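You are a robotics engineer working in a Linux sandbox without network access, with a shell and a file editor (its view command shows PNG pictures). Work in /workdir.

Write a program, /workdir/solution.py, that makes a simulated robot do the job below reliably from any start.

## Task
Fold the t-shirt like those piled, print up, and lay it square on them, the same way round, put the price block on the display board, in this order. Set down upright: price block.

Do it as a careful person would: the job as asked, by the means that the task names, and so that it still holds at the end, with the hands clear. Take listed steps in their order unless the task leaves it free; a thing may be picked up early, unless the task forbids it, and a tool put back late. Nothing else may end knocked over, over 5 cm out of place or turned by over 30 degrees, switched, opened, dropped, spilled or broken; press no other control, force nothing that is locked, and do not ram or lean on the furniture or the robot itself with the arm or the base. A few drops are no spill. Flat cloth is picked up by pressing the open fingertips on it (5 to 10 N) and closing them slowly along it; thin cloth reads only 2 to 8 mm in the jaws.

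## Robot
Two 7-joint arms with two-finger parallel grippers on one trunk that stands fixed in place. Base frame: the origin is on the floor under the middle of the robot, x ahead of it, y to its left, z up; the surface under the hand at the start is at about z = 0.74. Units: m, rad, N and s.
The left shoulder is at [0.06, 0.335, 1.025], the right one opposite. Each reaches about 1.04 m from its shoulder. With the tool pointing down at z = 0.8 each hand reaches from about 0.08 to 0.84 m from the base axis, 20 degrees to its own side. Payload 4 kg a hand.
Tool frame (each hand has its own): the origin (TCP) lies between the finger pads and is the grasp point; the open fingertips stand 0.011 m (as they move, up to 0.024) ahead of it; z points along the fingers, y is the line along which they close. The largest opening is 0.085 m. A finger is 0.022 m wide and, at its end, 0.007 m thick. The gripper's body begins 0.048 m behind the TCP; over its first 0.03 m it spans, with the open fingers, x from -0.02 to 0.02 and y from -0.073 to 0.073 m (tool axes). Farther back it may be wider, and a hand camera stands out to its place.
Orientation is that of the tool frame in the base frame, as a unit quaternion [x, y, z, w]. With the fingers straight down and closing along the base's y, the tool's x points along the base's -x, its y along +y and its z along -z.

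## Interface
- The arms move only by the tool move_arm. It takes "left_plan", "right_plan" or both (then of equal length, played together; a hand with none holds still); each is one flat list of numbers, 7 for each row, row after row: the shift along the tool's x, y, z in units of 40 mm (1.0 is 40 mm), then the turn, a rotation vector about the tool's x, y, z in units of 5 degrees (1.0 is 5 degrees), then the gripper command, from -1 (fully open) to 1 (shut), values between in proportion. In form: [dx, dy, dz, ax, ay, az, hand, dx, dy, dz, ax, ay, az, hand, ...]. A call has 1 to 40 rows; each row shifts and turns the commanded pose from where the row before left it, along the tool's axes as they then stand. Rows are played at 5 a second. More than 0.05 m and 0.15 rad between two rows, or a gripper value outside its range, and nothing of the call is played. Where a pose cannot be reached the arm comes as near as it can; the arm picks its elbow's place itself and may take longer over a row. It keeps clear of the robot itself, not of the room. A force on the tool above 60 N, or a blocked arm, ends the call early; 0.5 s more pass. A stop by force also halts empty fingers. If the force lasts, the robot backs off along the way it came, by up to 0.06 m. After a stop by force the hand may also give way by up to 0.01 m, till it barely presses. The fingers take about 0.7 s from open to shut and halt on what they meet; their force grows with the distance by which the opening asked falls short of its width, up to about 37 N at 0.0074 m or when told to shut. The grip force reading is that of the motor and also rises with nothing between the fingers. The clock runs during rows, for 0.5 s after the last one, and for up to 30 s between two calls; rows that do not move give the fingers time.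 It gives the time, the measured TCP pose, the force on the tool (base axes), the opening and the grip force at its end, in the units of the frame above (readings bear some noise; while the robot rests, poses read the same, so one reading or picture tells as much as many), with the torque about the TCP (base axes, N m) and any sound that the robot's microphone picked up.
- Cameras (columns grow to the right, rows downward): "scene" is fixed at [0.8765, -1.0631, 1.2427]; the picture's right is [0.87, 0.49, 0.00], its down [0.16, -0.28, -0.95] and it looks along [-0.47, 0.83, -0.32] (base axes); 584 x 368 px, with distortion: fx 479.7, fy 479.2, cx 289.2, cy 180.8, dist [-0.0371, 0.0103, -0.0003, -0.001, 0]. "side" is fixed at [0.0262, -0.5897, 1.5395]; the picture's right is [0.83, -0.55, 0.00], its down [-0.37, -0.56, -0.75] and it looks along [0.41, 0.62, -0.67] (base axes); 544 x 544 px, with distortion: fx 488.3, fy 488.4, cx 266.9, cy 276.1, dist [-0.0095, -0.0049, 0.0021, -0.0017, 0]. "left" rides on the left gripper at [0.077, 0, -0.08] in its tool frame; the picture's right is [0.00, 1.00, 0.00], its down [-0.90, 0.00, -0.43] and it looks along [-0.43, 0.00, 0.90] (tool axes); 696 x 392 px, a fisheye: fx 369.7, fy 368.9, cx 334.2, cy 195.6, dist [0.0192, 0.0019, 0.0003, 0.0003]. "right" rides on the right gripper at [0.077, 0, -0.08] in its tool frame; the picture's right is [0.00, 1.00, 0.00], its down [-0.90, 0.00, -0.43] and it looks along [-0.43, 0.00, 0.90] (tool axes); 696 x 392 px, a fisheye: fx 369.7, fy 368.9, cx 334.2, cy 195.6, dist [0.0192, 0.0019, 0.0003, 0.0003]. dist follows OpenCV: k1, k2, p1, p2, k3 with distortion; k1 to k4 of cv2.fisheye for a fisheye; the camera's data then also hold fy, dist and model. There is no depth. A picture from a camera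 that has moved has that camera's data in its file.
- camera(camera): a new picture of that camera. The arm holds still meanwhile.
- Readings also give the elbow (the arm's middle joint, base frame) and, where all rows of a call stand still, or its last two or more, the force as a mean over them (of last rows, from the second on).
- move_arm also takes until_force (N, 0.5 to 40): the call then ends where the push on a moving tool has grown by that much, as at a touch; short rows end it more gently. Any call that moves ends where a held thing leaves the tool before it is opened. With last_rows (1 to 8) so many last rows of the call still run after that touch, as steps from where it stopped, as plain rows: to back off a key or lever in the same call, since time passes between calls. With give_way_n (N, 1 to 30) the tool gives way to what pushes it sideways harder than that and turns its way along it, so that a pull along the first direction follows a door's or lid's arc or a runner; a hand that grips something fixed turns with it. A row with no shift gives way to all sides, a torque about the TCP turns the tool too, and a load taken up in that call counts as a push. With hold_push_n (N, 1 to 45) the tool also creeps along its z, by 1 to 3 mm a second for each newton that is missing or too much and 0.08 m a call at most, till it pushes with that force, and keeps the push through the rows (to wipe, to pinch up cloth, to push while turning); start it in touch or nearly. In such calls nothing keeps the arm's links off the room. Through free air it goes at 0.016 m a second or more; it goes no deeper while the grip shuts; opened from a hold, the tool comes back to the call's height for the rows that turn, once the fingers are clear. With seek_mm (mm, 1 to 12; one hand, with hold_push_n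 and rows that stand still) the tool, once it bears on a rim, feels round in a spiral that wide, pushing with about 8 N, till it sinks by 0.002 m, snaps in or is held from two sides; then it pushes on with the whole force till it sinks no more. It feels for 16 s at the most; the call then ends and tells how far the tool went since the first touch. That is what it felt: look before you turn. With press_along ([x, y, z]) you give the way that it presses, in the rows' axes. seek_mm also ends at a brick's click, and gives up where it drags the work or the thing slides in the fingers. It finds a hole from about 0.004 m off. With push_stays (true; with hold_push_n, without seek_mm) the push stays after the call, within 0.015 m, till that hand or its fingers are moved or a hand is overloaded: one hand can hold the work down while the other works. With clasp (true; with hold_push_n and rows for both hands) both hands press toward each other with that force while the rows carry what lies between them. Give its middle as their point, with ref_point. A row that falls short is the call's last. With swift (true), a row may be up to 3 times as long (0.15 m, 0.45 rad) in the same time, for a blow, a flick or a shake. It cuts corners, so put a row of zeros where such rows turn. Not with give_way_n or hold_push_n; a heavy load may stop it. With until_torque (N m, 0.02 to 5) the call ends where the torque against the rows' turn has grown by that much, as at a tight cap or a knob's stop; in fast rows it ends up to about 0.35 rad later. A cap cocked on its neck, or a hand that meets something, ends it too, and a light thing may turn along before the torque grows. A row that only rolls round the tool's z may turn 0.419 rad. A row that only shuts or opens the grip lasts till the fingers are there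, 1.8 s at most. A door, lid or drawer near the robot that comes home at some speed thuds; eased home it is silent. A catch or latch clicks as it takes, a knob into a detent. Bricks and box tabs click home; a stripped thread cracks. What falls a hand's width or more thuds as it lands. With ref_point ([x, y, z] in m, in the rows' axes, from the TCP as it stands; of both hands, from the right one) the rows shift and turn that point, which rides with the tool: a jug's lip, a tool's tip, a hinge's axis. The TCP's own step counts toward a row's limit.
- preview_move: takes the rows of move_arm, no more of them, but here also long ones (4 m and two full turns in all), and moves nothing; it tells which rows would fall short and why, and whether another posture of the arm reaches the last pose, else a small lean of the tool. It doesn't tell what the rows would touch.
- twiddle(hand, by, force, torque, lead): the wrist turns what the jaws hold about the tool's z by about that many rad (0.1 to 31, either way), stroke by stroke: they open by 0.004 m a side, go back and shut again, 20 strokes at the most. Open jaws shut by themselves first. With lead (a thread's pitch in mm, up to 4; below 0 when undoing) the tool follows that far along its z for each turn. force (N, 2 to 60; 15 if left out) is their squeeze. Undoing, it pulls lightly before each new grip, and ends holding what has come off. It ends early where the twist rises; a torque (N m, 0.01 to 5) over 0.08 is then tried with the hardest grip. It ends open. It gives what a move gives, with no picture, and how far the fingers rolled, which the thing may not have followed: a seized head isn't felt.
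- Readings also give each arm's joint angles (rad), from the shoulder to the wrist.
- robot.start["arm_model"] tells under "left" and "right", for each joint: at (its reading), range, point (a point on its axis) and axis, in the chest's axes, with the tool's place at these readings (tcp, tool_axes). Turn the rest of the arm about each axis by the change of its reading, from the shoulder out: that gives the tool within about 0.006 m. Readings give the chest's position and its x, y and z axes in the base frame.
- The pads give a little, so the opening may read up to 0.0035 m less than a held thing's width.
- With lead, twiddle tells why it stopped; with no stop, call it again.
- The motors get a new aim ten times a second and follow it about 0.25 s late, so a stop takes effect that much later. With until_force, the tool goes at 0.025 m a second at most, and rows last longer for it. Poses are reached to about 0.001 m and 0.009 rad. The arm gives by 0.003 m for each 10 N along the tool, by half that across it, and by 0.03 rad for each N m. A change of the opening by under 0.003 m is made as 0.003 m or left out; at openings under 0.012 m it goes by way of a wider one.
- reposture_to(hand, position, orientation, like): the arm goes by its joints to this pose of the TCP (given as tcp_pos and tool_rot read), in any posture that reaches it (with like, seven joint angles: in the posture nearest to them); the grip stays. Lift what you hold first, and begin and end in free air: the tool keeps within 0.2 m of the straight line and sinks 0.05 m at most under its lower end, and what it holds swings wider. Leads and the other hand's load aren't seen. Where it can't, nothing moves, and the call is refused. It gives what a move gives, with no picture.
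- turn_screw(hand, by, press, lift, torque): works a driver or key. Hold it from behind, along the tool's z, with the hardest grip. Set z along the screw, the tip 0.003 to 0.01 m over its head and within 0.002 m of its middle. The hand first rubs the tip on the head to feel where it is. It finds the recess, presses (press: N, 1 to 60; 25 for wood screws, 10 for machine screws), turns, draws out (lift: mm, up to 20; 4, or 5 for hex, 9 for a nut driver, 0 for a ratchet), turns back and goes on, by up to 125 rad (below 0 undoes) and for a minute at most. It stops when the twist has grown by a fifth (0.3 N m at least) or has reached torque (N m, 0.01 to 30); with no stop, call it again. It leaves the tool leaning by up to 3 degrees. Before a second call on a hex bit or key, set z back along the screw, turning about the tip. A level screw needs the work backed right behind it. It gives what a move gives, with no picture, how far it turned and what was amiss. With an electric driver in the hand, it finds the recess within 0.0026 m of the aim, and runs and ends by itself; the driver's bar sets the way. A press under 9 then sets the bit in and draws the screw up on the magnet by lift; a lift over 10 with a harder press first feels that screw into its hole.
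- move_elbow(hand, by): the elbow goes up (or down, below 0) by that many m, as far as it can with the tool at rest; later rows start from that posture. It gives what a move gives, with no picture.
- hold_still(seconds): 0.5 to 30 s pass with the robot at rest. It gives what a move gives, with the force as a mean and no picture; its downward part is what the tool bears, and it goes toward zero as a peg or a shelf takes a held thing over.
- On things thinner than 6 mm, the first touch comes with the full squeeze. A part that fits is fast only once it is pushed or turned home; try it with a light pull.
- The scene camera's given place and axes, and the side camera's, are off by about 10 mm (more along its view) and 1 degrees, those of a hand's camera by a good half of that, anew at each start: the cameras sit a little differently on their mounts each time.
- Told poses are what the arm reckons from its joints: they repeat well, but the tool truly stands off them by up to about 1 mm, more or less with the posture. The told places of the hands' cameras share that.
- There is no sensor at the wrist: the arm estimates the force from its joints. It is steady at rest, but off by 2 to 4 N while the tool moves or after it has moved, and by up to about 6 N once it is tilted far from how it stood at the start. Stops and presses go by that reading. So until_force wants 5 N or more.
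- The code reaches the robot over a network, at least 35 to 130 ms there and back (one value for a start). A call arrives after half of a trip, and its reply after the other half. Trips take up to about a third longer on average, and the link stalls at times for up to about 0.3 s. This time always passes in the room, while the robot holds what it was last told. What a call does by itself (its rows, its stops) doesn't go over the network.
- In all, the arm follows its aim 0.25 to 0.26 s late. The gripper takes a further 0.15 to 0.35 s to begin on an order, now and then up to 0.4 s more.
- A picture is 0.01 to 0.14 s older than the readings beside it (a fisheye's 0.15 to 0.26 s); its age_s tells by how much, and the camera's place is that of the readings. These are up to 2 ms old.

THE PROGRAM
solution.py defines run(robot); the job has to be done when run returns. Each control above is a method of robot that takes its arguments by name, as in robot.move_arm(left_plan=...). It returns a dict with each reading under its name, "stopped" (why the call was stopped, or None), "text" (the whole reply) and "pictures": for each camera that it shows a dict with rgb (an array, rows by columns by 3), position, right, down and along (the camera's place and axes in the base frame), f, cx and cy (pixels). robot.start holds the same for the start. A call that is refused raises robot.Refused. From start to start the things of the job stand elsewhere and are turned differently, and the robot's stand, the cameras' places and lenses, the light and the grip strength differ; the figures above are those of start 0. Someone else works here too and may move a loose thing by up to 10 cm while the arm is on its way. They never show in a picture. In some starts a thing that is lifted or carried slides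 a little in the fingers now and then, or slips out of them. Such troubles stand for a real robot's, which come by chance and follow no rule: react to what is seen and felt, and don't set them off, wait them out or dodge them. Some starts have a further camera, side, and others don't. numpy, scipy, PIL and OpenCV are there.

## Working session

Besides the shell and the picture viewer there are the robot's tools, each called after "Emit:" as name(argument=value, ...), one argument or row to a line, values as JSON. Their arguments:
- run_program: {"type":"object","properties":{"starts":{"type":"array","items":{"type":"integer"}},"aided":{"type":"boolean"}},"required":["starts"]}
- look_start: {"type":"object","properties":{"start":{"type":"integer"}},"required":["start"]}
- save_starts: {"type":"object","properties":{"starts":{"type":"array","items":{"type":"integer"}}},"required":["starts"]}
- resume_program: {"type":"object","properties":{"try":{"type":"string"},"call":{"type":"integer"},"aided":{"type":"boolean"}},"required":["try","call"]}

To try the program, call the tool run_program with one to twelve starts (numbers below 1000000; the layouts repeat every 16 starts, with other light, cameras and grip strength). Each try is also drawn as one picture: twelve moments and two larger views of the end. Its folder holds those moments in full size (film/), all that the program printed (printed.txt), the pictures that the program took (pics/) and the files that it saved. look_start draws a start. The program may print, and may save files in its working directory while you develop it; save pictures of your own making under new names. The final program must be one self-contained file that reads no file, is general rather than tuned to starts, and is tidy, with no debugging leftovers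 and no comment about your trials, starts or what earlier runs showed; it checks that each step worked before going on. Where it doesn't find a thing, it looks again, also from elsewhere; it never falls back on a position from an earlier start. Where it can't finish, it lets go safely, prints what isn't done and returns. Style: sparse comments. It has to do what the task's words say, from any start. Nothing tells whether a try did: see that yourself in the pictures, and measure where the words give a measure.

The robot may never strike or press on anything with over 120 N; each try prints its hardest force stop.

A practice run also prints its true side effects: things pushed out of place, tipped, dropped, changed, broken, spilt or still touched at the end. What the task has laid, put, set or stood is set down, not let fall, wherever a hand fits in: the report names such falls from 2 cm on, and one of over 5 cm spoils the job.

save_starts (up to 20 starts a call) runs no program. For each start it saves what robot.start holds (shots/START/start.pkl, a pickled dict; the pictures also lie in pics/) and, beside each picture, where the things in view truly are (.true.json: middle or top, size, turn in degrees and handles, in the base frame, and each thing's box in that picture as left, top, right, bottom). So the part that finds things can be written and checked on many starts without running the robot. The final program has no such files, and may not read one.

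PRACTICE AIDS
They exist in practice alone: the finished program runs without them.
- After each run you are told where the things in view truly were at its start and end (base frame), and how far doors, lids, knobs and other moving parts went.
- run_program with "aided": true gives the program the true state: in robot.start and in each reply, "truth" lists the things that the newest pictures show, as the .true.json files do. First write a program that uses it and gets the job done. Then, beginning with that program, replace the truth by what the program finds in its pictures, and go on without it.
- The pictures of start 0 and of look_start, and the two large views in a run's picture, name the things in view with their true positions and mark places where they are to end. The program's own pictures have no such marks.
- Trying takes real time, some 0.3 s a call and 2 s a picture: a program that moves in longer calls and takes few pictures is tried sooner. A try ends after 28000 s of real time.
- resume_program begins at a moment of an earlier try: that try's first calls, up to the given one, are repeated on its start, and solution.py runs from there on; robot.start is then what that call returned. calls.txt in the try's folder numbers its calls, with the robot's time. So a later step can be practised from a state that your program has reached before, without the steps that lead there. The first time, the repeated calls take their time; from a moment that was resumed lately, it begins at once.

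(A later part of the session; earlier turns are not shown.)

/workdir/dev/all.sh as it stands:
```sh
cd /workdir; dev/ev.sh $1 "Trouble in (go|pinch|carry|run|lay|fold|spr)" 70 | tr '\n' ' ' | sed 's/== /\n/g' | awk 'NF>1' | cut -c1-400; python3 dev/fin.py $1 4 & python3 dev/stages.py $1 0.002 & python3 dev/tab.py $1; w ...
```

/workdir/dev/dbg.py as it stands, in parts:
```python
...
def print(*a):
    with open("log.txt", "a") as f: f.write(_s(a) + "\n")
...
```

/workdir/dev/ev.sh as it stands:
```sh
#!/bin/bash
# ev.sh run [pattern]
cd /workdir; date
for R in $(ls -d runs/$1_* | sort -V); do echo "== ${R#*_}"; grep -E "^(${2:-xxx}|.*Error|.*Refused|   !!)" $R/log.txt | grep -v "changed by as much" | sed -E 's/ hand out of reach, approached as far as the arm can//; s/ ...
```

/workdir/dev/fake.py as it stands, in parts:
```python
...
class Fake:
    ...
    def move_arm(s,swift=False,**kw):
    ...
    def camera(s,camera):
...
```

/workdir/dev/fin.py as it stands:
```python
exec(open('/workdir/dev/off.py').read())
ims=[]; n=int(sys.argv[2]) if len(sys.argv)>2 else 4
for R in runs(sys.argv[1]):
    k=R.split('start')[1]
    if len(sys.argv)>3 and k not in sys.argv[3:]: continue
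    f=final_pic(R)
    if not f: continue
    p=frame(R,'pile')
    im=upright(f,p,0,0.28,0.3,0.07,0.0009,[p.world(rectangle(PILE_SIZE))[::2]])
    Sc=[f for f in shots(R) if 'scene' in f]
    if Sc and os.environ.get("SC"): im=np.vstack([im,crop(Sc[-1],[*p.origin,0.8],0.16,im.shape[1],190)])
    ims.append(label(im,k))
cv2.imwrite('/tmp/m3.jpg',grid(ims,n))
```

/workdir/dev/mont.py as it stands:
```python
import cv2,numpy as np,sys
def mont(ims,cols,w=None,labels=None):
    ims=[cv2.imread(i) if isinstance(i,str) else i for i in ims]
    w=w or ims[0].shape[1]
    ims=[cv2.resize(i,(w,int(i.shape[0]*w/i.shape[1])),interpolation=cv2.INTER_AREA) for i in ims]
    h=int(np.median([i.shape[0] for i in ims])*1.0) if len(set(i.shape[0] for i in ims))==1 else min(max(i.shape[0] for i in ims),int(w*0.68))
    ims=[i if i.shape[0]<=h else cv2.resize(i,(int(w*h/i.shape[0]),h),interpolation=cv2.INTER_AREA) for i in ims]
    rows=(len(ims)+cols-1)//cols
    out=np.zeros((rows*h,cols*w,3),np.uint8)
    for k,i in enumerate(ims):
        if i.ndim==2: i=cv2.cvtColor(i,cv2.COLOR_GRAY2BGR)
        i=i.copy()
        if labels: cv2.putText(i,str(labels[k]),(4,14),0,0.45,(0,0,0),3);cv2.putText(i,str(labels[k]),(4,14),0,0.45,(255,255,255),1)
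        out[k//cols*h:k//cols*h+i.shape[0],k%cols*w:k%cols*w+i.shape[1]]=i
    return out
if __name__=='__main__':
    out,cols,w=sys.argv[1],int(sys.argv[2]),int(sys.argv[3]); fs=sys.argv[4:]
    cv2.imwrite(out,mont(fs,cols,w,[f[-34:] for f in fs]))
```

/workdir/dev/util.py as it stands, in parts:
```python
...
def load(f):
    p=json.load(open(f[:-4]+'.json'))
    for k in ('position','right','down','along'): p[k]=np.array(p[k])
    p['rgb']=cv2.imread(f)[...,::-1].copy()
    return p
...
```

Emit:
run_program(
  starts=[72,73,74,75,76,77,78,79,80,81,82,83],
)

```text
start 72: the program ran to its end; ended at 214 s after 88 calls; force stops 0; side effects: none; picture: runs/026_start72/film.png
truly, at the start (base frame, m): yellow t-shirt middle [0.563, -0.428, 0.772], its own corners (two of the hem, then the upper outer ends) [[0.484, -0.43, 0.741], [0.557, -0.425, 0.741], [0.609, -0.529, 0.741], [0.511, -0.35, 0.741]], the middle of its top edge [0.647, -0.454, 0.745], 20% lying open; price block middle [0.456, 0.411, 0.758], turned -96.0 degrees; display board top [0.423, 0.177, 0.752], turned -83.0 degrees; folded yellow t-shirt middle [0.585, 0.196, 0.783], turned -82.0 degrees; folded yellow t-shirt middle [0.587, 0.2, 0.762], turned -83.0 degrees; display board middle [0.552, 0.194, 0.746], turned -83.0 degrees
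truly, at the end (base frame, m): yellow t-shirt middle [0.574, 0.196, 0.807], its own corners (two of the hem, then the upper outer ends) [[0.66, 0.236, 0.795], [0.667, 0.197, 0.799], [0.619, 0.255, 0.811], [0.647, 0.148, 0.809]], the middle of its top edge [0.692, 0.201, 0.795], 27% lying open; price block middle [0.423, 0.178, 0.77], turned -82.0 degrees; display board top [0.423, 0.177, 0.752], turned -83.0 degrees; folded yellow t-shirt middle [0.585, 0.196, 0.783], turned -82.0 degrees; display board middle [0.552, 0.194, 0.746], turned -83.0 degrees; folded yellow t-shirt middle [0.587, 0.2, 0.762], turned -83.0 degrees

start 73: the program ran to its end; ended at 189 s after 80 calls; force stops 0; side effects: none; picture: runs/026_start73/film.png
truly, at the start (base frame, m): yellow t-shirt middle [0.601, -0.461, 0.772], its own corners (two of the hem, then the upper outer ends) [[0.522, -0.471, 0.741], [0.594, -0.458, 0.741], [0.656, -0.556, 0.741], [0.541, -0.388, 0.741]], the middle of its top edge [0.686, -0.479, 0.745], 20% lying open; price block middle [0.585, 0.46, 0.758], turned -72.0 degrees; display board top [0.532, 0.229, 0.752], turned -103.0 degrees; folded yellow t-shirt middle [0.691, 0.191, 0.783], turned -102.0 degrees; display board middle [0.659, 0.2, 0.746], turned -103.0 degrees; folded yellow t-shirt middle [0.694, 0.193, 0.762], turned -103.0 degrees
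truly, at the end (base frame, m): yellow t-shirt middle [0.689, 0.193, 0.808], its own corners (two of the hem, then the upper outer ends) [[0.8, 0.216, 0.795], [0.743, 0.086, 0.799], [0.742, 0.223, 0.809], [0.741, 0.128, 0.805]], the middle of its top edge [0.803, 0.163, 0.795], 28% lying open; price block middle [0.531, 0.229, 0.77], turned -103.0 degrees; display board top [0.532, 0.229, 0.752], turned -103.0 degrees; folded yellow t-shirt middle [0.691, 0.191, 0.783], turned -102.0 degrees; display board middle [0.659, 0.2, 0.746], turned -103.0 degrees; folded yellow t-shirt middle [0.694, 0.193, 0.762], turned -103.0 degrees

start 74: the program ran to its end; ended at 207 s after 84 calls; force stops 0; side effects: none; picture: runs/026_start74/film.png
truly, at the start (base frame, m): yellow t-shirt middle [0.622, -0.396, 0.772], its own corners (two of the hem, then the upper outer ends) [[0.548, -0.37, 0.741], [0.618, -0.39, 0.741], [0.63, -0.506, 0.741], [0.601, -0.304, 0.741]], the middle of its top edge [0.691, -0.449, 0.745], 20% lying open; price block middle [0.481, 0.453, 0.758], turned -114.0 degrees; display board top [0.411, 0.251, 0.752], turned -99.0 degrees; folded yellow t-shirt middle [0.572, 0.224, 0.783], turned -98.0 degrees; folded yellow t-shirt middle [0.575, 0.226, 0.762], turned -100.0 degrees; display board middle [0.539, 0.231, 0.746], turned -99.0 degrees
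truly, at the end (base frame, m): yellow t-shirt middle [0.557, 0.219, 0.807], its own corners (two of the hem, then the upper outer ends) [[0.654, 0.259, 0.797], [0.64, 0.172, 0.8], [0.601, 0.232, 0.809], [0.586, 0.149, 0.803]], the middle of its top edge [0.68, 0.203, 0.795], 28% lying open; price block middle [0.406, 0.249, 0.77], turned -99.0 degrees; display board top [0.411, 0.251, 0.752], turned -99.0 degrees; folded yellow t-shirt middle [0.572, 0.224, 0.783], turned -98.0 degrees; display board middle [0.539, 0.231, 0.746], turned -99.0 degrees; folded yellow t-shirt middle [0.575, 0.226, 0.762], turned -100.0 degrees

start 75: the program ran to its end; ended at 220 s after 91 calls; force stops 0; side effects: none; picture: runs/026_start75/film.png
truly, at the start (base frame, m): yellow t-shirt middle [0.592, -0.377, 0.772], its own corners (two of the hem, then the upper outer ends) [[0.514, -0.393, 0.741], [0.584, -0.375, 0.741], [0.655, -0.467, 0.741], [0.526, -0.309, 0.741]], the middle of its top edge [0.678, -0.387, 0.745], 21% lying open; price block middle [0.478, 0.461, 0.758], turned -99.0 degrees; display board top [0.424, 0.271, 0.752], turned -99.0 degrees; folded yellow t-shirt middle [0.585, 0.242, 0.783], turned -99.0 degrees; folded yellow t-shirt middle [0.588, 0.245, 0.762], turned -100.0 degrees; display board middle [0.553, 0.25, 0.746], turned -99.0 degrees
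truly, at the end (base frame, m): yellow t-shirt middle [0.579, 0.249, 0.807], its own corners (two of the hem, then the upper outer ends) [[0.669, 0.274, 0.797], [0.653, 0.22, 0.798], [0.63, 0.277, 0.817], [0.634, 0.198, 0.807]], the middle of its top edge [0.701, 0.215, 0.793], 29% lying open; price block middle [0.421, 0.273, 0.77], turned -99.0 degrees; display board top [0.424, 0.271, 0.752], turned -99.0 degrees; folded yellow t-shirt middle [0.585, 0.242, 0.783], turned -99.0 degrees; display board middle [0.553, 0.25, 0.746], turned -99.0 degrees; folded yellow t-shirt middle [0.588, 0.245, 0.762], turned -100.0 degrees

start 76: the program ran to its end; ended at 221 s after 95 calls; force stops 0; side effects: none; picture: runs/026_start76/film.png
truly, at the start (base frame, m): yellow t-shirt middle [0.678, -0.338, 0.772], its own corners (two of the hem, then the upper outer ends) [[0.599, -0.327, 0.741], [0.672, -0.334, 0.741], [0.707, -0.445, 0.741], [0.639, -0.252, 0.741]], the middle of its top edge [0.756, -0.377, 0.745], 21% lying open; price block middle [0.588, 0.545, 0.758], turned -91.0 degrees; display board top [0.509, 0.3, 0.752], turned -93.0 degrees; folded yellow t-shirt middle [0.672, 0.289, 0.783], turned -92.0 degrees; display board middle [0.639, 0.293, 0.746], turned -93.0 degrees; folded yellow t-shirt middle [0.675, 0.292, 0.762], turned -94.0 degrees
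truly, at the end (base frame, m): yellow t-shirt middle [0.655, 0.298, 0.806], its own corners (two of the hem, then the upper outer ends) [[0.747, 0.382, 0.785], [0.746, 0.264, 0.799], [0.683, 0.336, 0.811], [0.709, 0.241, 0.812]], the middle of its top edge [0.774, 0.288, 0.795], 28% lying open; price block middle [0.507, 0.296, 0.77], turned -93.0 degrees; display board top [0.509, 0.3, 0.752], turned -93.0 degrees; folded yellow t-shirt middle [0.672, 0.289, 0.783], turned -92.0 degrees; display board middle [0.639, 0.293, 0.746], turned -93.0 degrees; folded yellow t-shirt middle [0.675, 0.292, 0.762], turned -94.0 degrees

start 77: the program ran to its end; ended at 176 s after 66 calls; force stops 0; side effects: none; picture: runs/026_start77/film.png
truly, at the start (base frame, m): yellow t-shirt middle [0.645, -0.473, 0.772], its own corners (two of the hem, then the upper outer ends) [[0.57, -0.448, 0.741], [0.64, -0.467, 0.741], [0.655, -0.583, 0.741], [0.623, -0.381, 0.741]], the middle of its top edge [0.715, -0.525, 0.745], 20% lying open; price block middle [0.534, 0.4, 0.758], turned -64.0 degrees; display board top [0.452, 0.15, 0.752], turned -85.0 degrees; folded yellow t-shirt middle [0.615, 0.161, 0.783], turned -84.0 degrees; display board middle [0.582, 0.161, 0.746], turned -85.0 degrees; folded yellow t-shirt middle [0.618, 0.165, 0.762], turned -86.0 degrees
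truly, at the end (base frame, m): yellow t-shirt middle [0.537, -0.28, 0.753], its own corners (two of the hem, then the upper outer ends) [[0.449, -0.29, 0.755], [0.451, -0.321, 0.746], [0.505, -0.258, 0.756], [0.519, -0.357, 0.761]], the middle of its top edge [0.424, -0.302, 0.742], 25% lying open; price block middle [0.534, 0.4, 0.758], turned -64.0 degrees; display board top [0.452, 0.15, 0.752], turned -85.0 degrees; folded yellow t-shirt middle [0.615, 0.161, 0.783], turned -84.0 degrees; folded yellow t-shirt middle [0.618, 0.165, 0.762], turned -86.0 degrees; display board middle [0.582, 0.161, 0.746], turned -85.0 degrees

start 78: the program ran to its end; ended at 216 s after 92 calls; force stops 0; side effects: none; picture: runs/026_start78/film.png
truly, at the start (base frame, m): yellow t-shirt middle [0.518, 0.024, 0.772], its own corners (two of the hem, then the upper outer ends) [[0.447, -0.013, 0.741], [0.51, 0.024, 0.741], [0.603, -0.046, 0.741], [0.436, 0.071, 0.741]], the middle of its top edge [0.604, 0.037, 0.745], 20% lying open; price block middle [0.414, 0.911, 0.758], turned -81.0 degrees; display board top [0.381, 0.712, 0.752], turned -105.0 degrees; folded yellow t-shirt middle [0.539, 0.667, 0.783], turned -105.0 degrees; folded yellow t-shirt middle [0.542, 0.669, 0.762], turned -106.0 degrees; display board middle [0.507, 0.678, 0.746], turned -105.0 degrees
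truly, at the end (base frame, m): yellow t-shirt middle [0.531, 0.669, 0.806], its own corners (two of the hem, then the upper outer ends) [[0.631, 0.722, 0.796], [0.605, 0.625, 0.804], [0.58, 0.69, 0.807], [0.598, 0.631, 0.805]], the middle of its top edge [0.644, 0.628, 0.795], 29% lying open; price block middle [0.382, 0.712, 0.77], turned -105.0 degrees; display board top [0.381, 0.712, 0.752], turned -105.0 degrees; folded yellow t-shirt middle [0.538, 0.667, 0.783], turned -105.0 degrees; display board middle [0.507, 0.678, 0.746], turned -105.0 degrees; folded yellow t-shirt middle [0.542, 0.669, 0.762], turned -106.0 degrees

start 79: the program ran to its end; ended at 215 s after 85 calls; force stops 0; side effects: none; picture: runs/026_start79/film.png
truly, at the start (base frame, m): yellow t-shirt middle [0.459, -0.403, 0.772], its own corners (two of the hem, then the upper outer ends) [[0.382, -0.422, 0.741], [0.452, -0.401, 0.741], [0.526, -0.491, 0.741], [0.392, -0.337, 0.741]], the middle of its top edge [0.546, -0.411, 0.745], 21% lying open; price block middle [0.43, 0.504, 0.758], turned -69.0 degrees; display board top [0.365, 0.31, 0.752], turned -93.0 degrees; folded yellow t-shirt middle [0.528, 0.298, 0.783], turned -93.0 degrees; folded yellow t-shirt middle [0.531, 0.301, 0.762], turned -94.0 degrees; display board middle [0.495, 0.302, 0.746], turned -93.0 degrees
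truly, at the end (base frame, m): yellow t-shirt middle [0.514, 0.298, 0.807], its own corners (two of the hem, then the upper outer ends) [[0.604, 0.312, 0.797], [0.599, 0.248, 0.799], [0.551, 0.33, 0.817], [0.554, 0.248, 0.803]], the middle of its top edge [0.635, 0.295, 0.795], 27% lying open; price block middle [0.368, 0.309, 0.77], turned -93.0 degrees; display board top [0.365, 0.31, 0.752], turned -93.0 degrees; folded yellow t-shirt middle [0.529, 0.298, 0.783], turned -93.0 degrees; display board middle [0.495, 0.302, 0.746], turned -93.0 degrees; folded yellow t-shirt middle [0.531, 0.301, 0.762], turned -94.0 degrees

start 80: the program ran to its end; ended at 215 s after 91 calls; force stops 0; side effects: none; picture: runs/026_start80/film.png
truly, at the start (base frame, m): yellow t-shirt middle [0.53, -0.367, 0.772], its own corners (two of the hem, then the upper outer ends) [[0.456, -0.396, 0.741], [0.523, -0.366, 0.741], [0.608, -0.445, 0.741], [0.454, -0.311, 0.741]], the middle of its top edge [0.617, -0.363, 0.745], 20% lying open; price block middle [0.403, 0.467, 0.758], turned -84.0 degrees; display board top [0.376, 0.209, 0.752], turned -74.0 degrees; folded yellow t-shirt middle [0.534, 0.253, 0.783], turned -73.0 degrees; folded yellow t-shirt middle [0.536, 0.256, 0.762], turned -74.0 degrees; display board middle [0.501, 0.245, 0.746], turned -74.0 degrees
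truly, at the end (base frame, m): yellow t-shirt middle [0.524, 0.257, 0.807], its own corners (two of the hem, then the upper outer ends) [[0.597, 0.328, 0.8], [0.618, 0.256, 0.802], [0.569, 0.29, 0.805], [0.592, 0.248, 0.803]], the middle of its top edge [0.638, 0.28, 0.795], 28% lying open; price block middle [0.377, 0.206, 0.77], turned -74.0 degrees; display board top [0.376, 0.209, 0.752], turned -74.0 degrees; folded yellow t-shirt middle [0.534, 0.253, 0.783], turned -73.0 degrees; display board middle [0.501, 0.245, 0.746], turned -74.0 degrees; folded yellow t-shirt middle [0.535, 0.256, 0.762], turned -74.0 degrees

start 81: the program ran to its end; ended at 209 s after 86 calls; force stops 0; side effects: none; picture: runs/026_start81/film.png
truly, at the start (base frame, m): yellow t-shirt middle [0.639, -0.446, 0.772], its own corners (two of the hem, then the upper outer ends) [[0.561, -0.434, 0.741], [0.633, -0.441, 0.741], [0.666, -0.553, 0.741], [0.602, -0.359, 0.741]], the middle of its top edge [0.716, -0.487, 0.745], 21% lying open; price block middle [0.585, 0.312, 0.758], turned -87.0 degrees; display board top [0.515, 0.114, 0.752], turned -88.0 degrees; folded yellow t-shirt middle [0.679, 0.118, 0.783], turned -87.0 degrees; display board middle [0.645, 0.119, 0.746], turned -88.0 degrees; folded yellow t-shirt middle [0.681, 0.121, 0.762], turned -89.0 degrees
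truly, at the end (base frame, m): yellow t-shirt middle [0.67, 0.122, 0.808], its own corners (two of the hem, then the upper outer ends) [[0.759, 0.159, 0.795], [0.748, 0.09, 0.797], [0.712, 0.149, 0.816], [0.733, 0.077, 0.811]], the middle of its top edge [0.793, 0.113, 0.795], 27% lying open; price block middle [0.517, 0.112, 0.77], turned -88.0 degrees; display board top [0.515, 0.114, 0.752], turned -88.0 degrees; folded yellow t-shirt middle [0.678, 0.118, 0.783], turned -87.0 degrees; display board middle [0.645, 0.119, 0.746], turned -88.0 degrees; folded yellow t-shirt middle [0.681, 0.121, 0.762], turned -89.0 degrees

start 82: the program ran to its end; ended at 195 s after 85 calls; force stops 0; side effects: none; picture: runs/026_start82/film.png
truly, at the start (base frame, m): yellow t-shirt middle [0.652, -0.438, 0.772], its own corners (two of the hem, then the upper outer ends) [[0.573, -0.447, 0.741], [0.645, -0.435, 0.741], [0.707, -0.534, 0.741], [0.592, -0.365, 0.741]], the middle of its top edge [0.737, -0.456, 0.745], 21% lying open; price block middle [0.511, 0.403, 0.758], turned -84.0 degrees; display board top [0.46, 0.152, 0.752], turned -87.0 degrees; folded yellow t-shirt middle [0.624, 0.158, 0.783], turned -86.0 degrees; display board middle [0.59, 0.158, 0.746], turned -87.0 degrees; folded yellow t-shirt middle [0.626, 0.161, 0.762], turned -88.0 degrees
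truly, at the end (base frame, m): yellow t-shirt middle [0.61, 0.165, 0.807], its own corners (two of the hem, then the upper outer ends) [[0.703, 0.239, 0.795], [0.696, 0.151, 0.803], [0.637, 0.175, 0.816], [0.671, 0.127, 0.81]], the middle of its top edge [0.732, 0.159, 0.795], 27% lying open; price block middle [0.456, 0.154, 0.77], turned -87.0 degrees; display board top [0.46, 0.152, 0.752], turned -87.0 degrees; folded yellow t-shirt middle [0.624, 0.158, 0.783], turned -86.0 degrees; display board middle [0.59, 0.158, 0.746], turned -87.0 degrees; folded yellow t-shirt middle [0.626, 0.161, 0.762], turned -88.0 degrees

start 83: the program ran to its end; ended at 230 s after 93 calls; force stops 0; side effects: none; picture: runs/026_start83/film.png
truly, at the start (base frame, m): yellow t-shirt middle [0.681, -0.469, 0.772], its own corners (two of the hem, then the upper outer ends) [[0.604, -0.449, 0.741], [0.676, -0.463, 0.741], [0.697, -0.578, 0.741], [0.652, -0.379, 0.741]], the middle of its top edge [0.754, -0.516, 0.745], 21% lying open; price block middle [0.519, 0.378, 0.758], turned -63.0 degrees; display board top [0.461, 0.207, 0.752], turned -97.0 degrees; folded yellow t-shirt middle [0.623, 0.185, 0.783], turned -96.0 degrees; display board middle [0.59, 0.191, 0.746], turned -97.0 degrees; folded yellow t-shirt middle [0.626, 0.188, 0.762], turned -98.0 degrees
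truly, at the end (base frame, m): yellow t-shirt middle [0.61, 0.186, 0.809], its own corners (two of the hem, then the upper outer ends) [[0.704, 0.199, 0.795], [0.685, 0.167, 0.808], [0.655, 0.229, 0.816], [0.625, 0.139, 0.804]], the middle of its top edge [0.727, 0.182, 0.795], 25% lying open; price block middle [0.462, 0.207, 0.77], turned -97.0 degrees; display board top [0.461, 0.207, 0.752], turned -97.0 degrees; folded yellow t-shirt middle [0.622, 0.185, 0.783], turned -96.0 degrees; display board middle [0.59, 0.191, 0.746], turned -97.0 degrees; folded yellow t-shirt middle [0.626, 0.188, 0.762], turned -98.0 degrees
```

```bash
cd /workdir; SC=1 dev/all.sh 026; tail -15 runs/026_start77/log.txt | cut -c1-400
```

```text
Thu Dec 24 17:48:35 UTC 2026 
start76    !! 83 stopped in left hand): the held thing left the tool; the comm Trouble in go stopped in left hand): the held thing left the tool; the 
start77    !! 63 stopped in left hand): the held thing left the tool; the comm Trouble in go stopped in left hand): the held thing left the tool; the Trouble in pinch stopped in left hand): the held thing left the tool;  Trouble in lay_on_pile stopped in left hand): the held thing left the  Trouble in run stopped in left hand): the held thing left the tool; th 
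72 h1t4 hemW 145 L [204,207] W [172,163] w 5.6/11.2 5.6/6.4 col [122,-14] [126,-18] [109,-7] box [-118,-94] [114,98] [233,192] 0.83 [T]
73 h1t4 hemW 153 L [198,208] W [182,170] w 5.6/6.8 5.2/6.4 col [123,-1] [115,-1] box [-119,-100] [121,95] [240,195] 0.86 [T]
74 h1t4 hemW 150 L [210,206] W [181,175] w 6.4/7.7 5.9/7.3 col [113,0] [106,1] box [-120,-95] [116,96] [236,191] 0.87 [T]
75 h1t4 hemW 149 L [207,218] W [191,177] w 5.3/6.5 4.8/6.0 col [127,-15] [131,8] [116,-4] box [-119,-95] [122,97] [241,192] 0.88 [T]
76 h1t4 hemW 159 L [199,204] W [187,172] w 6.8/7.6 6.1/6.8 col [122,-18] [119,1] [100,7] box [-126,-85] [110,105] [235,190] 0.88 [T]
77 h1t4 hemW 152 L [209,210] W [174,174] IndexError(listindexoutofrange)
78 h1t4 hemW 160 L [204,208] W [178,186] w 5.6/7.2 5.2/6.5 col [122,-22] [114,-5] [108,-5] box [-117,-98] [115,100] [233,198] 0.88 [T]
79 h1t4 hemW 152 L [208,213] W [181,176] w 6.5/6.8 5.9/6.5 col [115,5] [105,7] box [-120,-97] [113,87] [233,185] 0.89 [T]
80 h1t4 hemW 162 L [200,213] W [183,176] w 8.1/8.4 7.1/6.8 col [119,-25] [123,-6] [111,-1] box [-112,-94] [115,105] [227,198] 0.86 [T]
81 h1t4 hemW 135 L [204,217] W [169,163] w 6.1/7.6 5.8/6.5 col [128,-15] [129,-7] [115,-3] box [-121,-87] [122,96] [243,183] 0.89 [T]
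82 h1t4 hemW 143 L [201,213] W [173,168] w 6.8/7.2 6.0/6.4 col [117,-21] [122,8] [105,-1] box [-123,-85] [114,108] [237,192] 0.87 [T]
83 h2t4 hemW 140 L [207,204] W [168,161] w 8.1/8.4 6.8/7.1 col [120,-18] [114,6] [105,11] box [-122,-88] [116,94] [238,182] 0.85 [T]
match [0.617, 0.161] 6.4 1.0 #58
board [0.582, 0.16] 5.1 pile [0.617, 0.161] 6.4
   pic 60 right
shirt 0.0
>lay_on_pile #60   [0.425, -0.304] 11.6
   !! 63 stopped in row 7 (left hand): the held thing left the tool; the commanded pose is now the measured one [0.595, 1.131, -0.159, 0.974, -0.262, 0.682, 0.909] [-0.372, 1.061, -0.325, 1.182, -0.168, 1.108, 2.046]
Trouble in go stopped in row 7 (left hand): the held thing left the tool; the commanded pose is now the measured one
Trouble in pinch stopped in row 7 (left hand): the held thing left the tool; the commanded pose is now the measured one
Trouble in take_by_fold stopped in row 7 (left hand): the held thing left the tool; the commanded pose is now the measured one
Trouble in lay_on_pile stopped in row 7 (left hand): the held thing left the tool; the commanded pose is now the measured one
Trouble in run stopped in row 7 (left hand): the held thing left the tool; the commanded pose is now the measured one
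>put_down #63 
Not done: fold the t-shirt and lay it on the pile; put the price block on the display board (stopped in row 7 (left hand): the held thing left the tool; the commanded pose is now the measured one).
   pic 66 scene
END real 1032
```

View /tmp/m3.jpg

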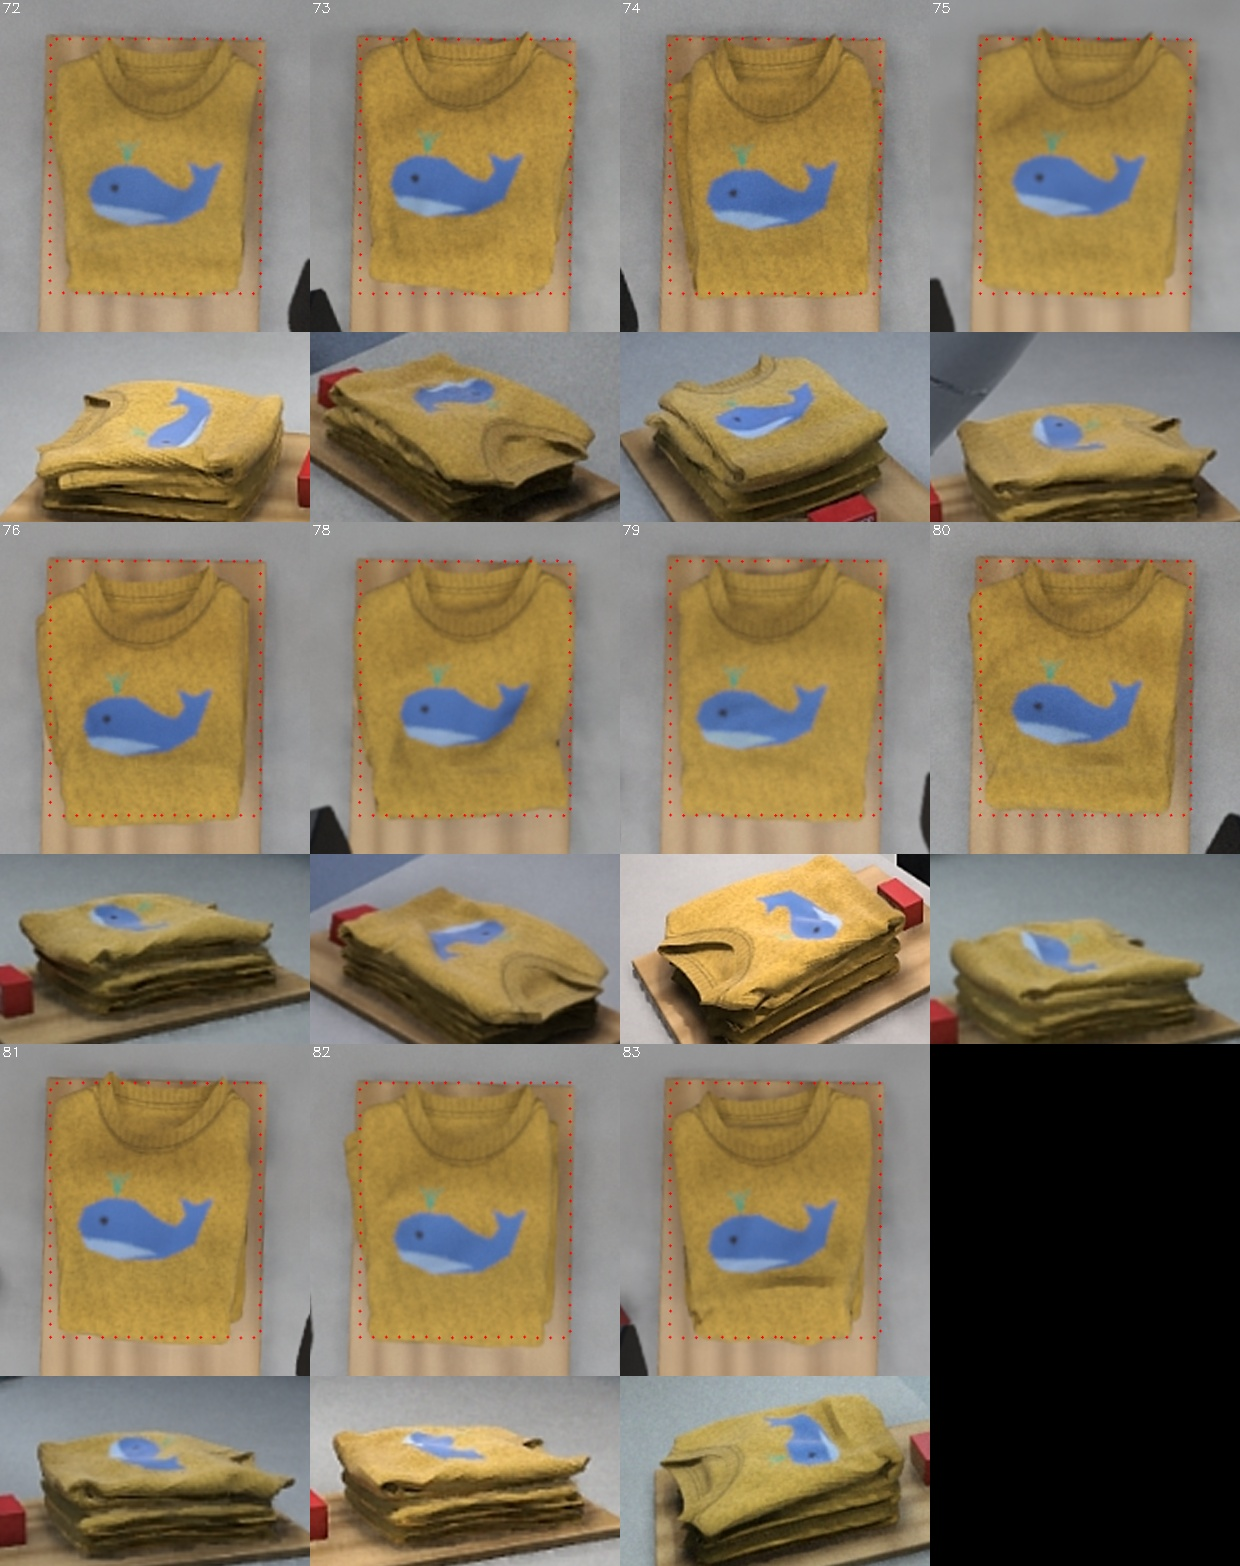

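```bash
cd /workdir && sed -n 58,70p runs/026_start77/calls.txt | cut -c1-700; ls runs/026_start77/film runs/026_start77/pics; grep -h "left the tool" runs/0*/log.txt | grep '!!' | cut -c1-70 | wc -l; grep -l "left the tool" runs/0*/log.txt | while read f; do echo $f $(grep -B3 '!!.*left the tool' $f | cut -c1-40 | tr '\n' '|'); done | cut -c1-260
```

```text
58 153.6 s camera
59 156.8 s move_arm
60 156.8 s camera
61 160.2 s move_arm
62 162.9 s move_elbow
63 166.1 s move_arm
64 171.6 s move_arm
65 175.8 s move_arm
66 175.9 s camera
runs/026_start77/film:
00_0s.png
01_14s.png
02_34s.png
03_46s.png
04_62s.png
05_79s.png
06_92s.png
07_115s.png
08_130s.png
09_146s.png
10_176s.png
11_176s.png

runs/026_start77/pics:
000_left.json
000_left.png
000_right.json
000_right.png
000_scene.json
000_scene.png
000_side.json
000_side.png
004_left.json
004_left.png
006_right.json
006_right.png
011_right.json
011_right.png
024_right.json
024_right.png
036_right.json
036_right.png
046_right.json
046_right.png
053_right.json
053_right.png
061_right.json
061_right.png
069_right.json
069_right.png
079_left.json
079_left.png
082_right.json
082_right.png
090_scene.json
090_scene.png
mount_right.npy
12
runs/005_start7/log.txt laid t=42.1 real=244 | l e=[0.4, -0.6, 2| truth [[0.365, 0.012, 0.742], [0.291,|pinch t=53.3 real=263 | l e=[0.9, -1.2, | !! ['left hand out of reach, approach|
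runs/009_start8/log.txt truth 49 [[0.483, -0.089, 0.771], [0.|packet [0.013, -0.157] [0.222, 0.16]|pinch t=112 real=949 | l at=[0.616, -0.0| !! 52 ['stopped in row 3 (left hand):|
runs/010_start9/log.txt folded t=81 real=698 | l at=[0.583, 0.18| truth 30 [[0.871, -0.046, 0.742], [0.|pinch t=91 real=746 | l at=[0.846, -0.05| !! 33 ['stopped in row 3 (left hand):|
runs/019_start46/log.txt >lay_on_pile #67 [0.438, 0.182] -0.9|pinch t=180 real=724 | l at=[0.628, 0.24|carry t=184 real=758 | l at=[0.497, 0.25| !! 72 stopped in row 9 (left hand): t|
runs/019_start53/log.txt >move #77 [0.473, 0.501] -10.8| pic 79 left truth [[0.681, 0.326, 0.8|spot [0.474, 0.502] -11.2 True #79| !! 81 stopped in row 16 (left hand): |
runs/020_start52/log.txt pic 10 right truth [[0.364, -0.569, 0|is_edge True #10|pinch t=27 real=167 | l at=[0.402, -0.47| !! 12 stopped in row 30 (left hand): |
runs/021_start47/log.txt >lay_as_loop #60 [0.436, -0.143] 5.6|pinch t=158 real=525 | l at=[0.469, -0.0| pic 64 left truth [[0.471, -0.104, 0.| !! 65 stopped in row 4 (left hand): t|
runs/021_start53/log.txt >move #74 [0.473, 0.501] -10.9| pic 76 left truth [[0.645, 0.303, 0.8|spot [0.475, 0.501] -10.8 True #76| !! 78 stopped in row 8 (left hand): t|
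runs/022_start59/log.txt >move #83 [0.481, 0.461] -7.9| pic 85 left truth [[0.68, 0.311, 0.79|spot [0.482, 0.461] -9.5 True #85| !! 87 stopped in row 9 (left hand): t|
runs/024_start71/log.txt >move #78 [0.361, 0.453] 5.8| pic 80 left|spot [0.361, 0.453] 6.2 True #80| !! 82 stopped in row 12 (left hand): |
runs/026_start76/log.txt >move #79 [0.585, 0.54] -1.1| pic 81 left|spot [0.589, 0.544] -0.5 True #81| !! 83 stopped in row 6 (left hand): t|
runs/026_start77/log.txt pic 60 right|shirt 0.0|>lay_on_pile #60 [0.425, -0.304] 11.6| !! 63 stopped in row 7 (left hand): t|
```

View /workdir/runs/026_start77/film.png

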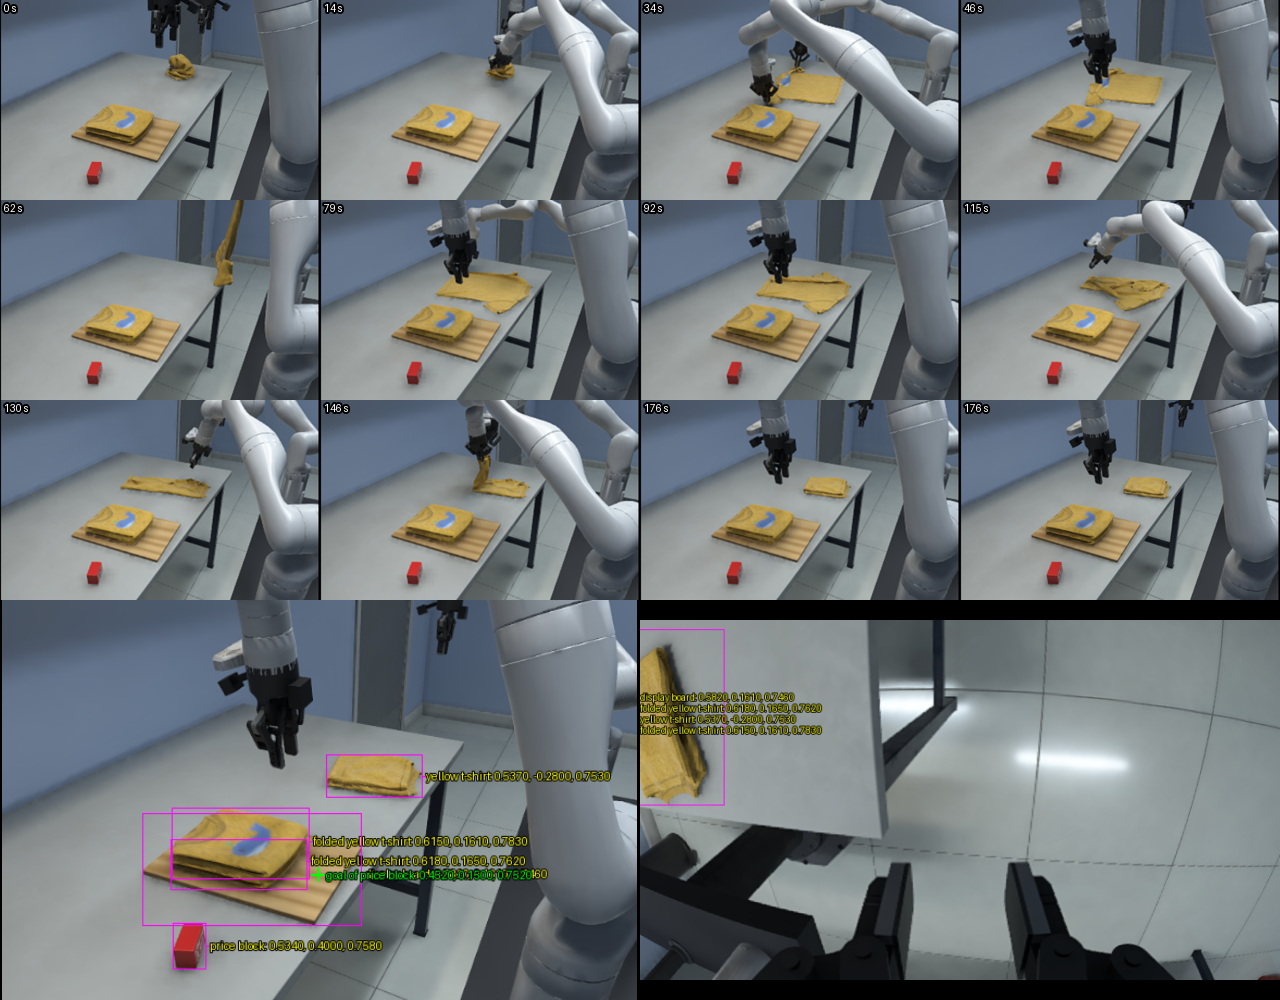

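```bash
cd /workdir && f=$(ls shots/*/pics/*left*.true.json | head -1); python3 -c "
import json,sys
d=json.load(open('$f'))
for t in (d if isinstance(d,list) else d.get('things',d)): print(t)
"; ls runs/025_start43/pics | head -8; cat dev/off.py dev/lib.py dev/fake.py
```

```text
{'name': 'yellow t-shirt', 'centre': [0.53, -0.367, 0.772], 'corners': [[0.418, -0.35, 0.744], [0.612, -0.464, 0.748], [0.638, -0.378, 0.742], [0.432, -0.295, 0.743]], 'top_z': 0.851, 'own_corners': [[0.456, -0.396, 0.741], [0.523, -0.366, 0.741], [0.608, -0.445, 0.741], [0.454, -0.311, 0.741]], 'lies_open': 0.2, 'neck': [0.617, -0.363, 0.745], 'box': [-38, 113, 51, 257]}
{'name': 'price block', 'centre': [0.403, 0.467, 0.758], 'size': [0.056, 0.03, 0.036], 'yaw': -84.0, 'tilt': 0, 'foot_top_z': [0.74, 0.776], 'box': [558, 85, 616, 124]}
{'name': 'display board', 'top': [0.376, 0.209, 0.752], 'size': [0.23, 0.08], 'yaw': -74.0}
{'name': 'folded yellow t-shirt', 'centre': [0.534, 0.253, 0.783], 'size': [0.189, 0.229, 0.021], 'yaw': -73.0, 'tilt': 0, 'foot_top_z': [0.773, 0.793], 'box': [316, 99, 495, 291]}
{'name': 'folded yellow t-shirt', 'centre': [0.536, 0.256, 0.762], 'size': [0.189, 0.229, 0.021], 'yaw': -74.0, 'tilt': 0, 'foot_top_z': [0.752, 0.773], 'box': [324, 97, 468, 139]}
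{'name': 'display board', 'centre': [0.501, 0.245, 0.746], 'size': [0.23, 0.34, 0.012], 'yaw': -74.0, 'tilt': 0, 'foot_top_z': [0.74, 0.752], 'box': [266, -3, 504, 297]}
000_left.json
000_left.png
000_right.json
000_right.png
000_scene.json
000_scene.png
000_side.json
000_side.png
exec(open('/workdir/dev/stages.py').read().split('if __name__')[0])
for f in ('e_scene','f_fold','g_block'): exec(open(f'/workdir/src/{f}.py').read())
mm=lambda x:np.round(np.array(x)*1000).astype(int).tolist()
def scene_of(R):
    sc=Scene.__new__(Scene); sc.bench=frame(R,'bench'); sc.board=frame(R,'board'); sc.pile=frame(R,'pile'); sc.arms=None; return sc
def see(sc,f,lev=0.005):
    v=view(f); sc.looks=lambda *a:[v]; return sc.see_shirt(v.target(),0,lev)
def truth_of(f):
    R=os.path.dirname(os.path.dirname(f)); l=[l for l in open(R+'/log.txt') if l.startswith('   pic')][shots(R).index(f)]
    m=re.search(r'(\[\[.*\]\]) (\[.*\]) (\S+) (\S+)',l)
    return (np.array(eval(m.group(1))+[eval(m.group(2))]),float(m.group(4))) if m else None
import sys,json,pickle,glob,re,os
sys.path.insert(0,'/workdir/dev')
from mont import mont
for _f in ('a_head','b_arm','c_view','d_shapes'): exec(open(f'/workdir/src/{_f}.py').read())
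def loadpic(f):
    p=json.load(open(f[:-4]+'.json')); p['rgb']=cv2.imread(f)[...,::-1].copy(); return p
_M={}
def view(f):
    d=os.path.dirname(f); h='left' if 'left' in f else 'right'
    if (d,h) not in _M:
        cf=f'{d}/mount_{h}.npy'
        if not os.path.exists(cf):
            p=loadpic(f'{d}/000_{h}.png'); A=np.array([p[k] for k in ('right','down','along')]).T
            R=A@np.array([[0,1,0],[-0.9028,0,-0.4301],[-0.4301,0,0.9028]])
            np.save(cf,View(p).find_mount(np.array(p['position'])-R@[0.077,0,-0.08],R))
        _M[d,h]=np.load(cf)
    return View(loadpic(f),_M[d,h])
def draw(m,pts=(),label='',cols=((0,0,255),(255,0,0),(0,255,0),(255,0,255))):
    im=np.ascontiguousarray(np.clip(m.rgb[...,::-1]*150,0,255).astype(np.uint8))
    for P,c in zip(pts,cols):
        for p in np.atleast_2d(P): cv2.circle(im,tuple(int(round(a)) for a in ((p-m.corner)/m.cell)[::-1]),1 if len(np.atleast_2d(P))>8 else 3,c,-1)
    im=np.ascontiguousarray(im[::-1,::-1]); cv2.putText(im,label,(2,12),0,0.42,(255,255,255),1); return im
def runs(pre): return sorted(glob.glob(f'/workdir/runs/{pre}*'),key=lambda r:[int(x) for x in re.findall(r'\d+',r)])
def truths(R):
    return [np.array(eval(re.search(r'\[\[.*\]\]',l).group(0))) for l in open(R+'/log.txt') if 'truth' in l]
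def shots(R): return [f for f in sorted(glob.glob(R+'/pics/*.png')) if '/000_' not in f]
def crop(f,c,half,W=400,H=300):
    p=loadpic(f); A=np.array([p[k] for k in('right','down','along')]); d=A@(np.array(c)-p['position'])
    u,v=p['cx']+p['f']*d[0]/d[2],p['cy']+p['f']*d[1]/d[2]; k=W/2/(p['f']*half/d[2])
    return cv2.warpAffine(cv2.imread(f),np.array([[k,0,W/2-u*k],[0,k,H/2-v*k]]),(W,H),flags=cv2.INTER_CUBIC)
def truths5(R):
    out=[]
    for l in open(R+'/log.txt'):
        if 'truth' in l:
            m=re.search(r'(\[\[.*\]\]) (\[.*\]) (\S+) (\S+)',l); out.append((np.array(eval(m.group(1))+[eval(m.group(2))]),float(m.group(4))))
    return out
def frame(R,tag):
    m=re.findall(r'(?<![_>])'+tag+r' (\[.*?\]) (\S+)',open(R+'/log.txt').read())[-1]; return Frame(eval(m[0]),float(m[1]))
# dry run: a kinematic stand-in that replays a synthetic flat shirt
import sys,pickle,os,numpy as np,cv2,glob,json
from scipy.spatial.transform import Rotation as Rot
os.makedirs('/tmp/fake',exist_ok=True); os.chdir('/tmp/fake')
G={}; exec(open('/workdir/solution.py').read(),G)
class Fake:
    class Refused(Exception): pass
    def __init__(s,k):
        s.start=pickle.load(open(f'/workdir/shots/{k}/start.pkl','rb')); s.r=dict(s.start); s.r.update(text='',stopped=None); s.n=0; s.felt=0
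        T={}
        for f in glob.glob(f'/workdir/shots/{k}/pics/*.true.json'):
            for t in json.load(open(f))['things']:
                if 'centre' in t: T[t['name']]=t
        s.T=T; s.start['truth']=list(T.values())
    def move_arm(s,swift=False,**kw):
        s.felt+='until_force' in kw
        for h in('left','right'):
            if h+'_plan' not in kw: continue
            p=np.array(s.r[h+'_tcp_pos']);R=Rot.from_quat(s.r[h+'_tool_rot']); rows=np.reshape(kw[h+'_plan'],(-1,7)); k=3 if swift else 1
            for r in rows:
                assert np.linalg.norm(r[:3])*0.04<=0.05*k and np.radians(np.linalg.norm(r[3:6])*5)<=0.15*k,r
                p=p+R.apply(r[:3]*0.04);R=R*Rot.from_rotvec(r[3:6]*5,degrees=True)
            s.r=dict(s.r); s.r[h+'_tcp_pos']=list(p);s.r[h+'_tool_rot']=list(R.as_quat());s.r[h+'_gripper_width']=0.056 if abs((1-r[6])*0.0425-0.044)<1e-5 else max(0.003,(1-r[6])*0.0425)
        s.r['t']+=len(rows)*0.2+0.6
        return s.r
    def move_elbow(s,**k): return s.r
    reposture_to=move_elbow
    def camera(s,camera):
        if camera not in('left','right'): return {'pictures':{}}
        p=dict(s.start['pictures'][camera]);R=Rot.from_quat(s.r[camera+'_tool_rot']).as_matrix()
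        p.update(position=s.r[camera+'_tcp_pos']+R@[0.077,0,-0.08],right=R@[0,1,0],down=R@[-0.9028,0,-0.4301],along=R@[-0.4301,0,0.9028])
        im=np.full((392,696,3),140,np.uint8); v=G['View'](p); B=s.T['display board']; F=G['Frame'](B['centre'][:2],B['yaw']+90)
        def poly(P,z,c):
            P=np.concatenate([np.linspace(a,b,20) for a,b in zip(P,np.roll(P,-1,0))]); cv2.fillPoly(im,[v.project(np.c_[P,np.full(len(P),z)]).astype(np.int32)],c)
        sq=np.array([[1,1],[1,-1],[-1,-1],[-1,1]])
        poly(F.world(sq*[0.17,0.115]),0.752,(190,150,115)); poly(F.world(sq*[0.105,0.087]+[0.03,0]),0.79,(170,135,55)); poly(F.world(sq*0.03),0.79,(80,110,200))
        n=F.world(sq*[0.17,0.115]).min(0); H=np.array([[0,0.06],[0.085,0.24],[0.165,0.2],[0.145,0.158],[0.42,0.158]])
        s.n+=camera=='right'
        if s.n<=2: poly(G['Frame'](s.T['yellow t-shirt']['centre'][:2],-10).world(sq*0.088),0.745,(170,135,55))
        else:
            H=np.concatenate([H,H[::-1]*[1,-1]])
            if s.n==3: H=H*[-1,1]+[0.42,0]
            if s.n==4: H[:,1]=np.clip(H[:,1],-0.17,1)
            if s.n>=7: H[:,1]=np.clip(H[:,1],-0.095,1 if s.n<9 else 0.095)
            if s.n>=10: H[:,0]=np.clip(H[:,0],-1,0.215)
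            poly(H+[max(n[0],0.38),n[1]-0.28],0.745,(170,135,55))
        K=s.T['price block'] if not s.felt else dict(centre=F.world([-0.133,0]),yaw=B['yaw']); poly(G['Frame'](K['centre'][:2],K['yaw']).world(sq*[0.028,0.015]),0.776,(190,40,40))
        p['rgb']=im; return {'pictures':{camera:p}}
for k in sys.argv[1:]:
    if os.path.exists('log.txt'): os.remove('log.txt')
    G['run'](Fake(int(k))); print(k,open('log.txt').read())
```

```bash
cd /workdir && cat > solution.py <<'E'
def run(robot):
    s = robot.start
    for k in range(3):
        print({k: s[k] for k in s if 'width' in k or 'force' in k})
        s = robot.move_arm(left_plan=[0,0,0,0,0,0,1]*2, right_plan=[0,0,0,0,0,0,1]*2)
        print(s['stopped'])
    robot.camera(camera='left')
E
```

```text
(no output)
```

Emit:
resume_program(
  try="026_start77",
  call=63,
)

```text
start 77: the program ran to its end; ended at 169 s after 4 calls; force stops 0; side effects: kids tee is still touched; picture: runs/027_start77/film.png
truly, at the start (base frame, m): yellow t-shirt middle [0.645, -0.473, 0.772], its own corners (two of the hem, then the upper outer ends) [[0.57, -0.448, 0.741], [0.64, -0.467, 0.741], [0.655, -0.583, 0.741], [0.623, -0.381, 0.741]], the middle of its top edge [0.715, -0.525, 0.745], 20% lying open; price block middle [0.534, 0.4, 0.758], turned -64.0 degrees; display board top [0.452, 0.15, 0.752], turned -85.0 degrees; folded yellow t-shirt middle [0.615, 0.161, 0.783], turned -84.0 degrees; display board middle [0.582, 0.161, 0.746], turned -85.0 degrees; folded yellow t-shirt middle [0.618, 0.165, 0.762], turned -86.0 degrees
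truly, at the end (base frame, m): yellow t-shirt middle [0.548, -0.281, 0.752], its own corners (two of the hem, then the upper outer ends) [[0.463, -0.291, 0.756], [0.465, -0.323, 0.746], [0.517, -0.258, 0.755], [0.533, -0.356, 0.761]], the middle of its top edge [0.437, -0.304, 0.742], 23% lying open; price block middle [0.534, 0.4, 0.758], turned -64.0 degrees; display board top [0.452, 0.15, 0.752], turned -85.0 degrees; folded yellow t-shirt middle [0.615, 0.161, 0.783], turned -84.0 degrees; display board middle [0.582, 0.161, 0.746], turned -85.0 degrees; folded yellow t-shirt middle [0.618, 0.165, 0.762], turned -86.0 degrees
{'left_ft_force': [-3.3, 1.6, 2.4], 'left_gripper_width': 0.0064, 'left_finger_force': 23.3, 'right_ft_force': [-1.3, 0.7, 4.1], 'right_gripper_width': 0.0073, 'right_finger_force': 22.7}
None
{'left_ft_force': [-3.4, 1.5, 2.3], 'left_mean force': [-3.28, 1.51, 2.41], 'left_gripper_width': 0.0064, 'left_finger_force': 22.8, 'right_ft_force': [-1.3, 0.7, 4.1], 'right_mean force': [-1.31, 0.7, 4.07], 'right_gripper_width': 0.0073, 'right_finger_force': 22.4}
None
{'left_ft_force': [-3.3, 1.5, 2.4], 'left_mean force': [-3.3, 1.52, 2.4], 'left_gripper_width': 0.0064, 'left_finger_force': 23.0, 'right_ft_force': [-1.4, 0.7, 4.1], 'right_mean force': [-1.32, 0.7, 4.08], 'right_gripper_width': 0.0073, 'right_finger_force': 22.7}
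None
```

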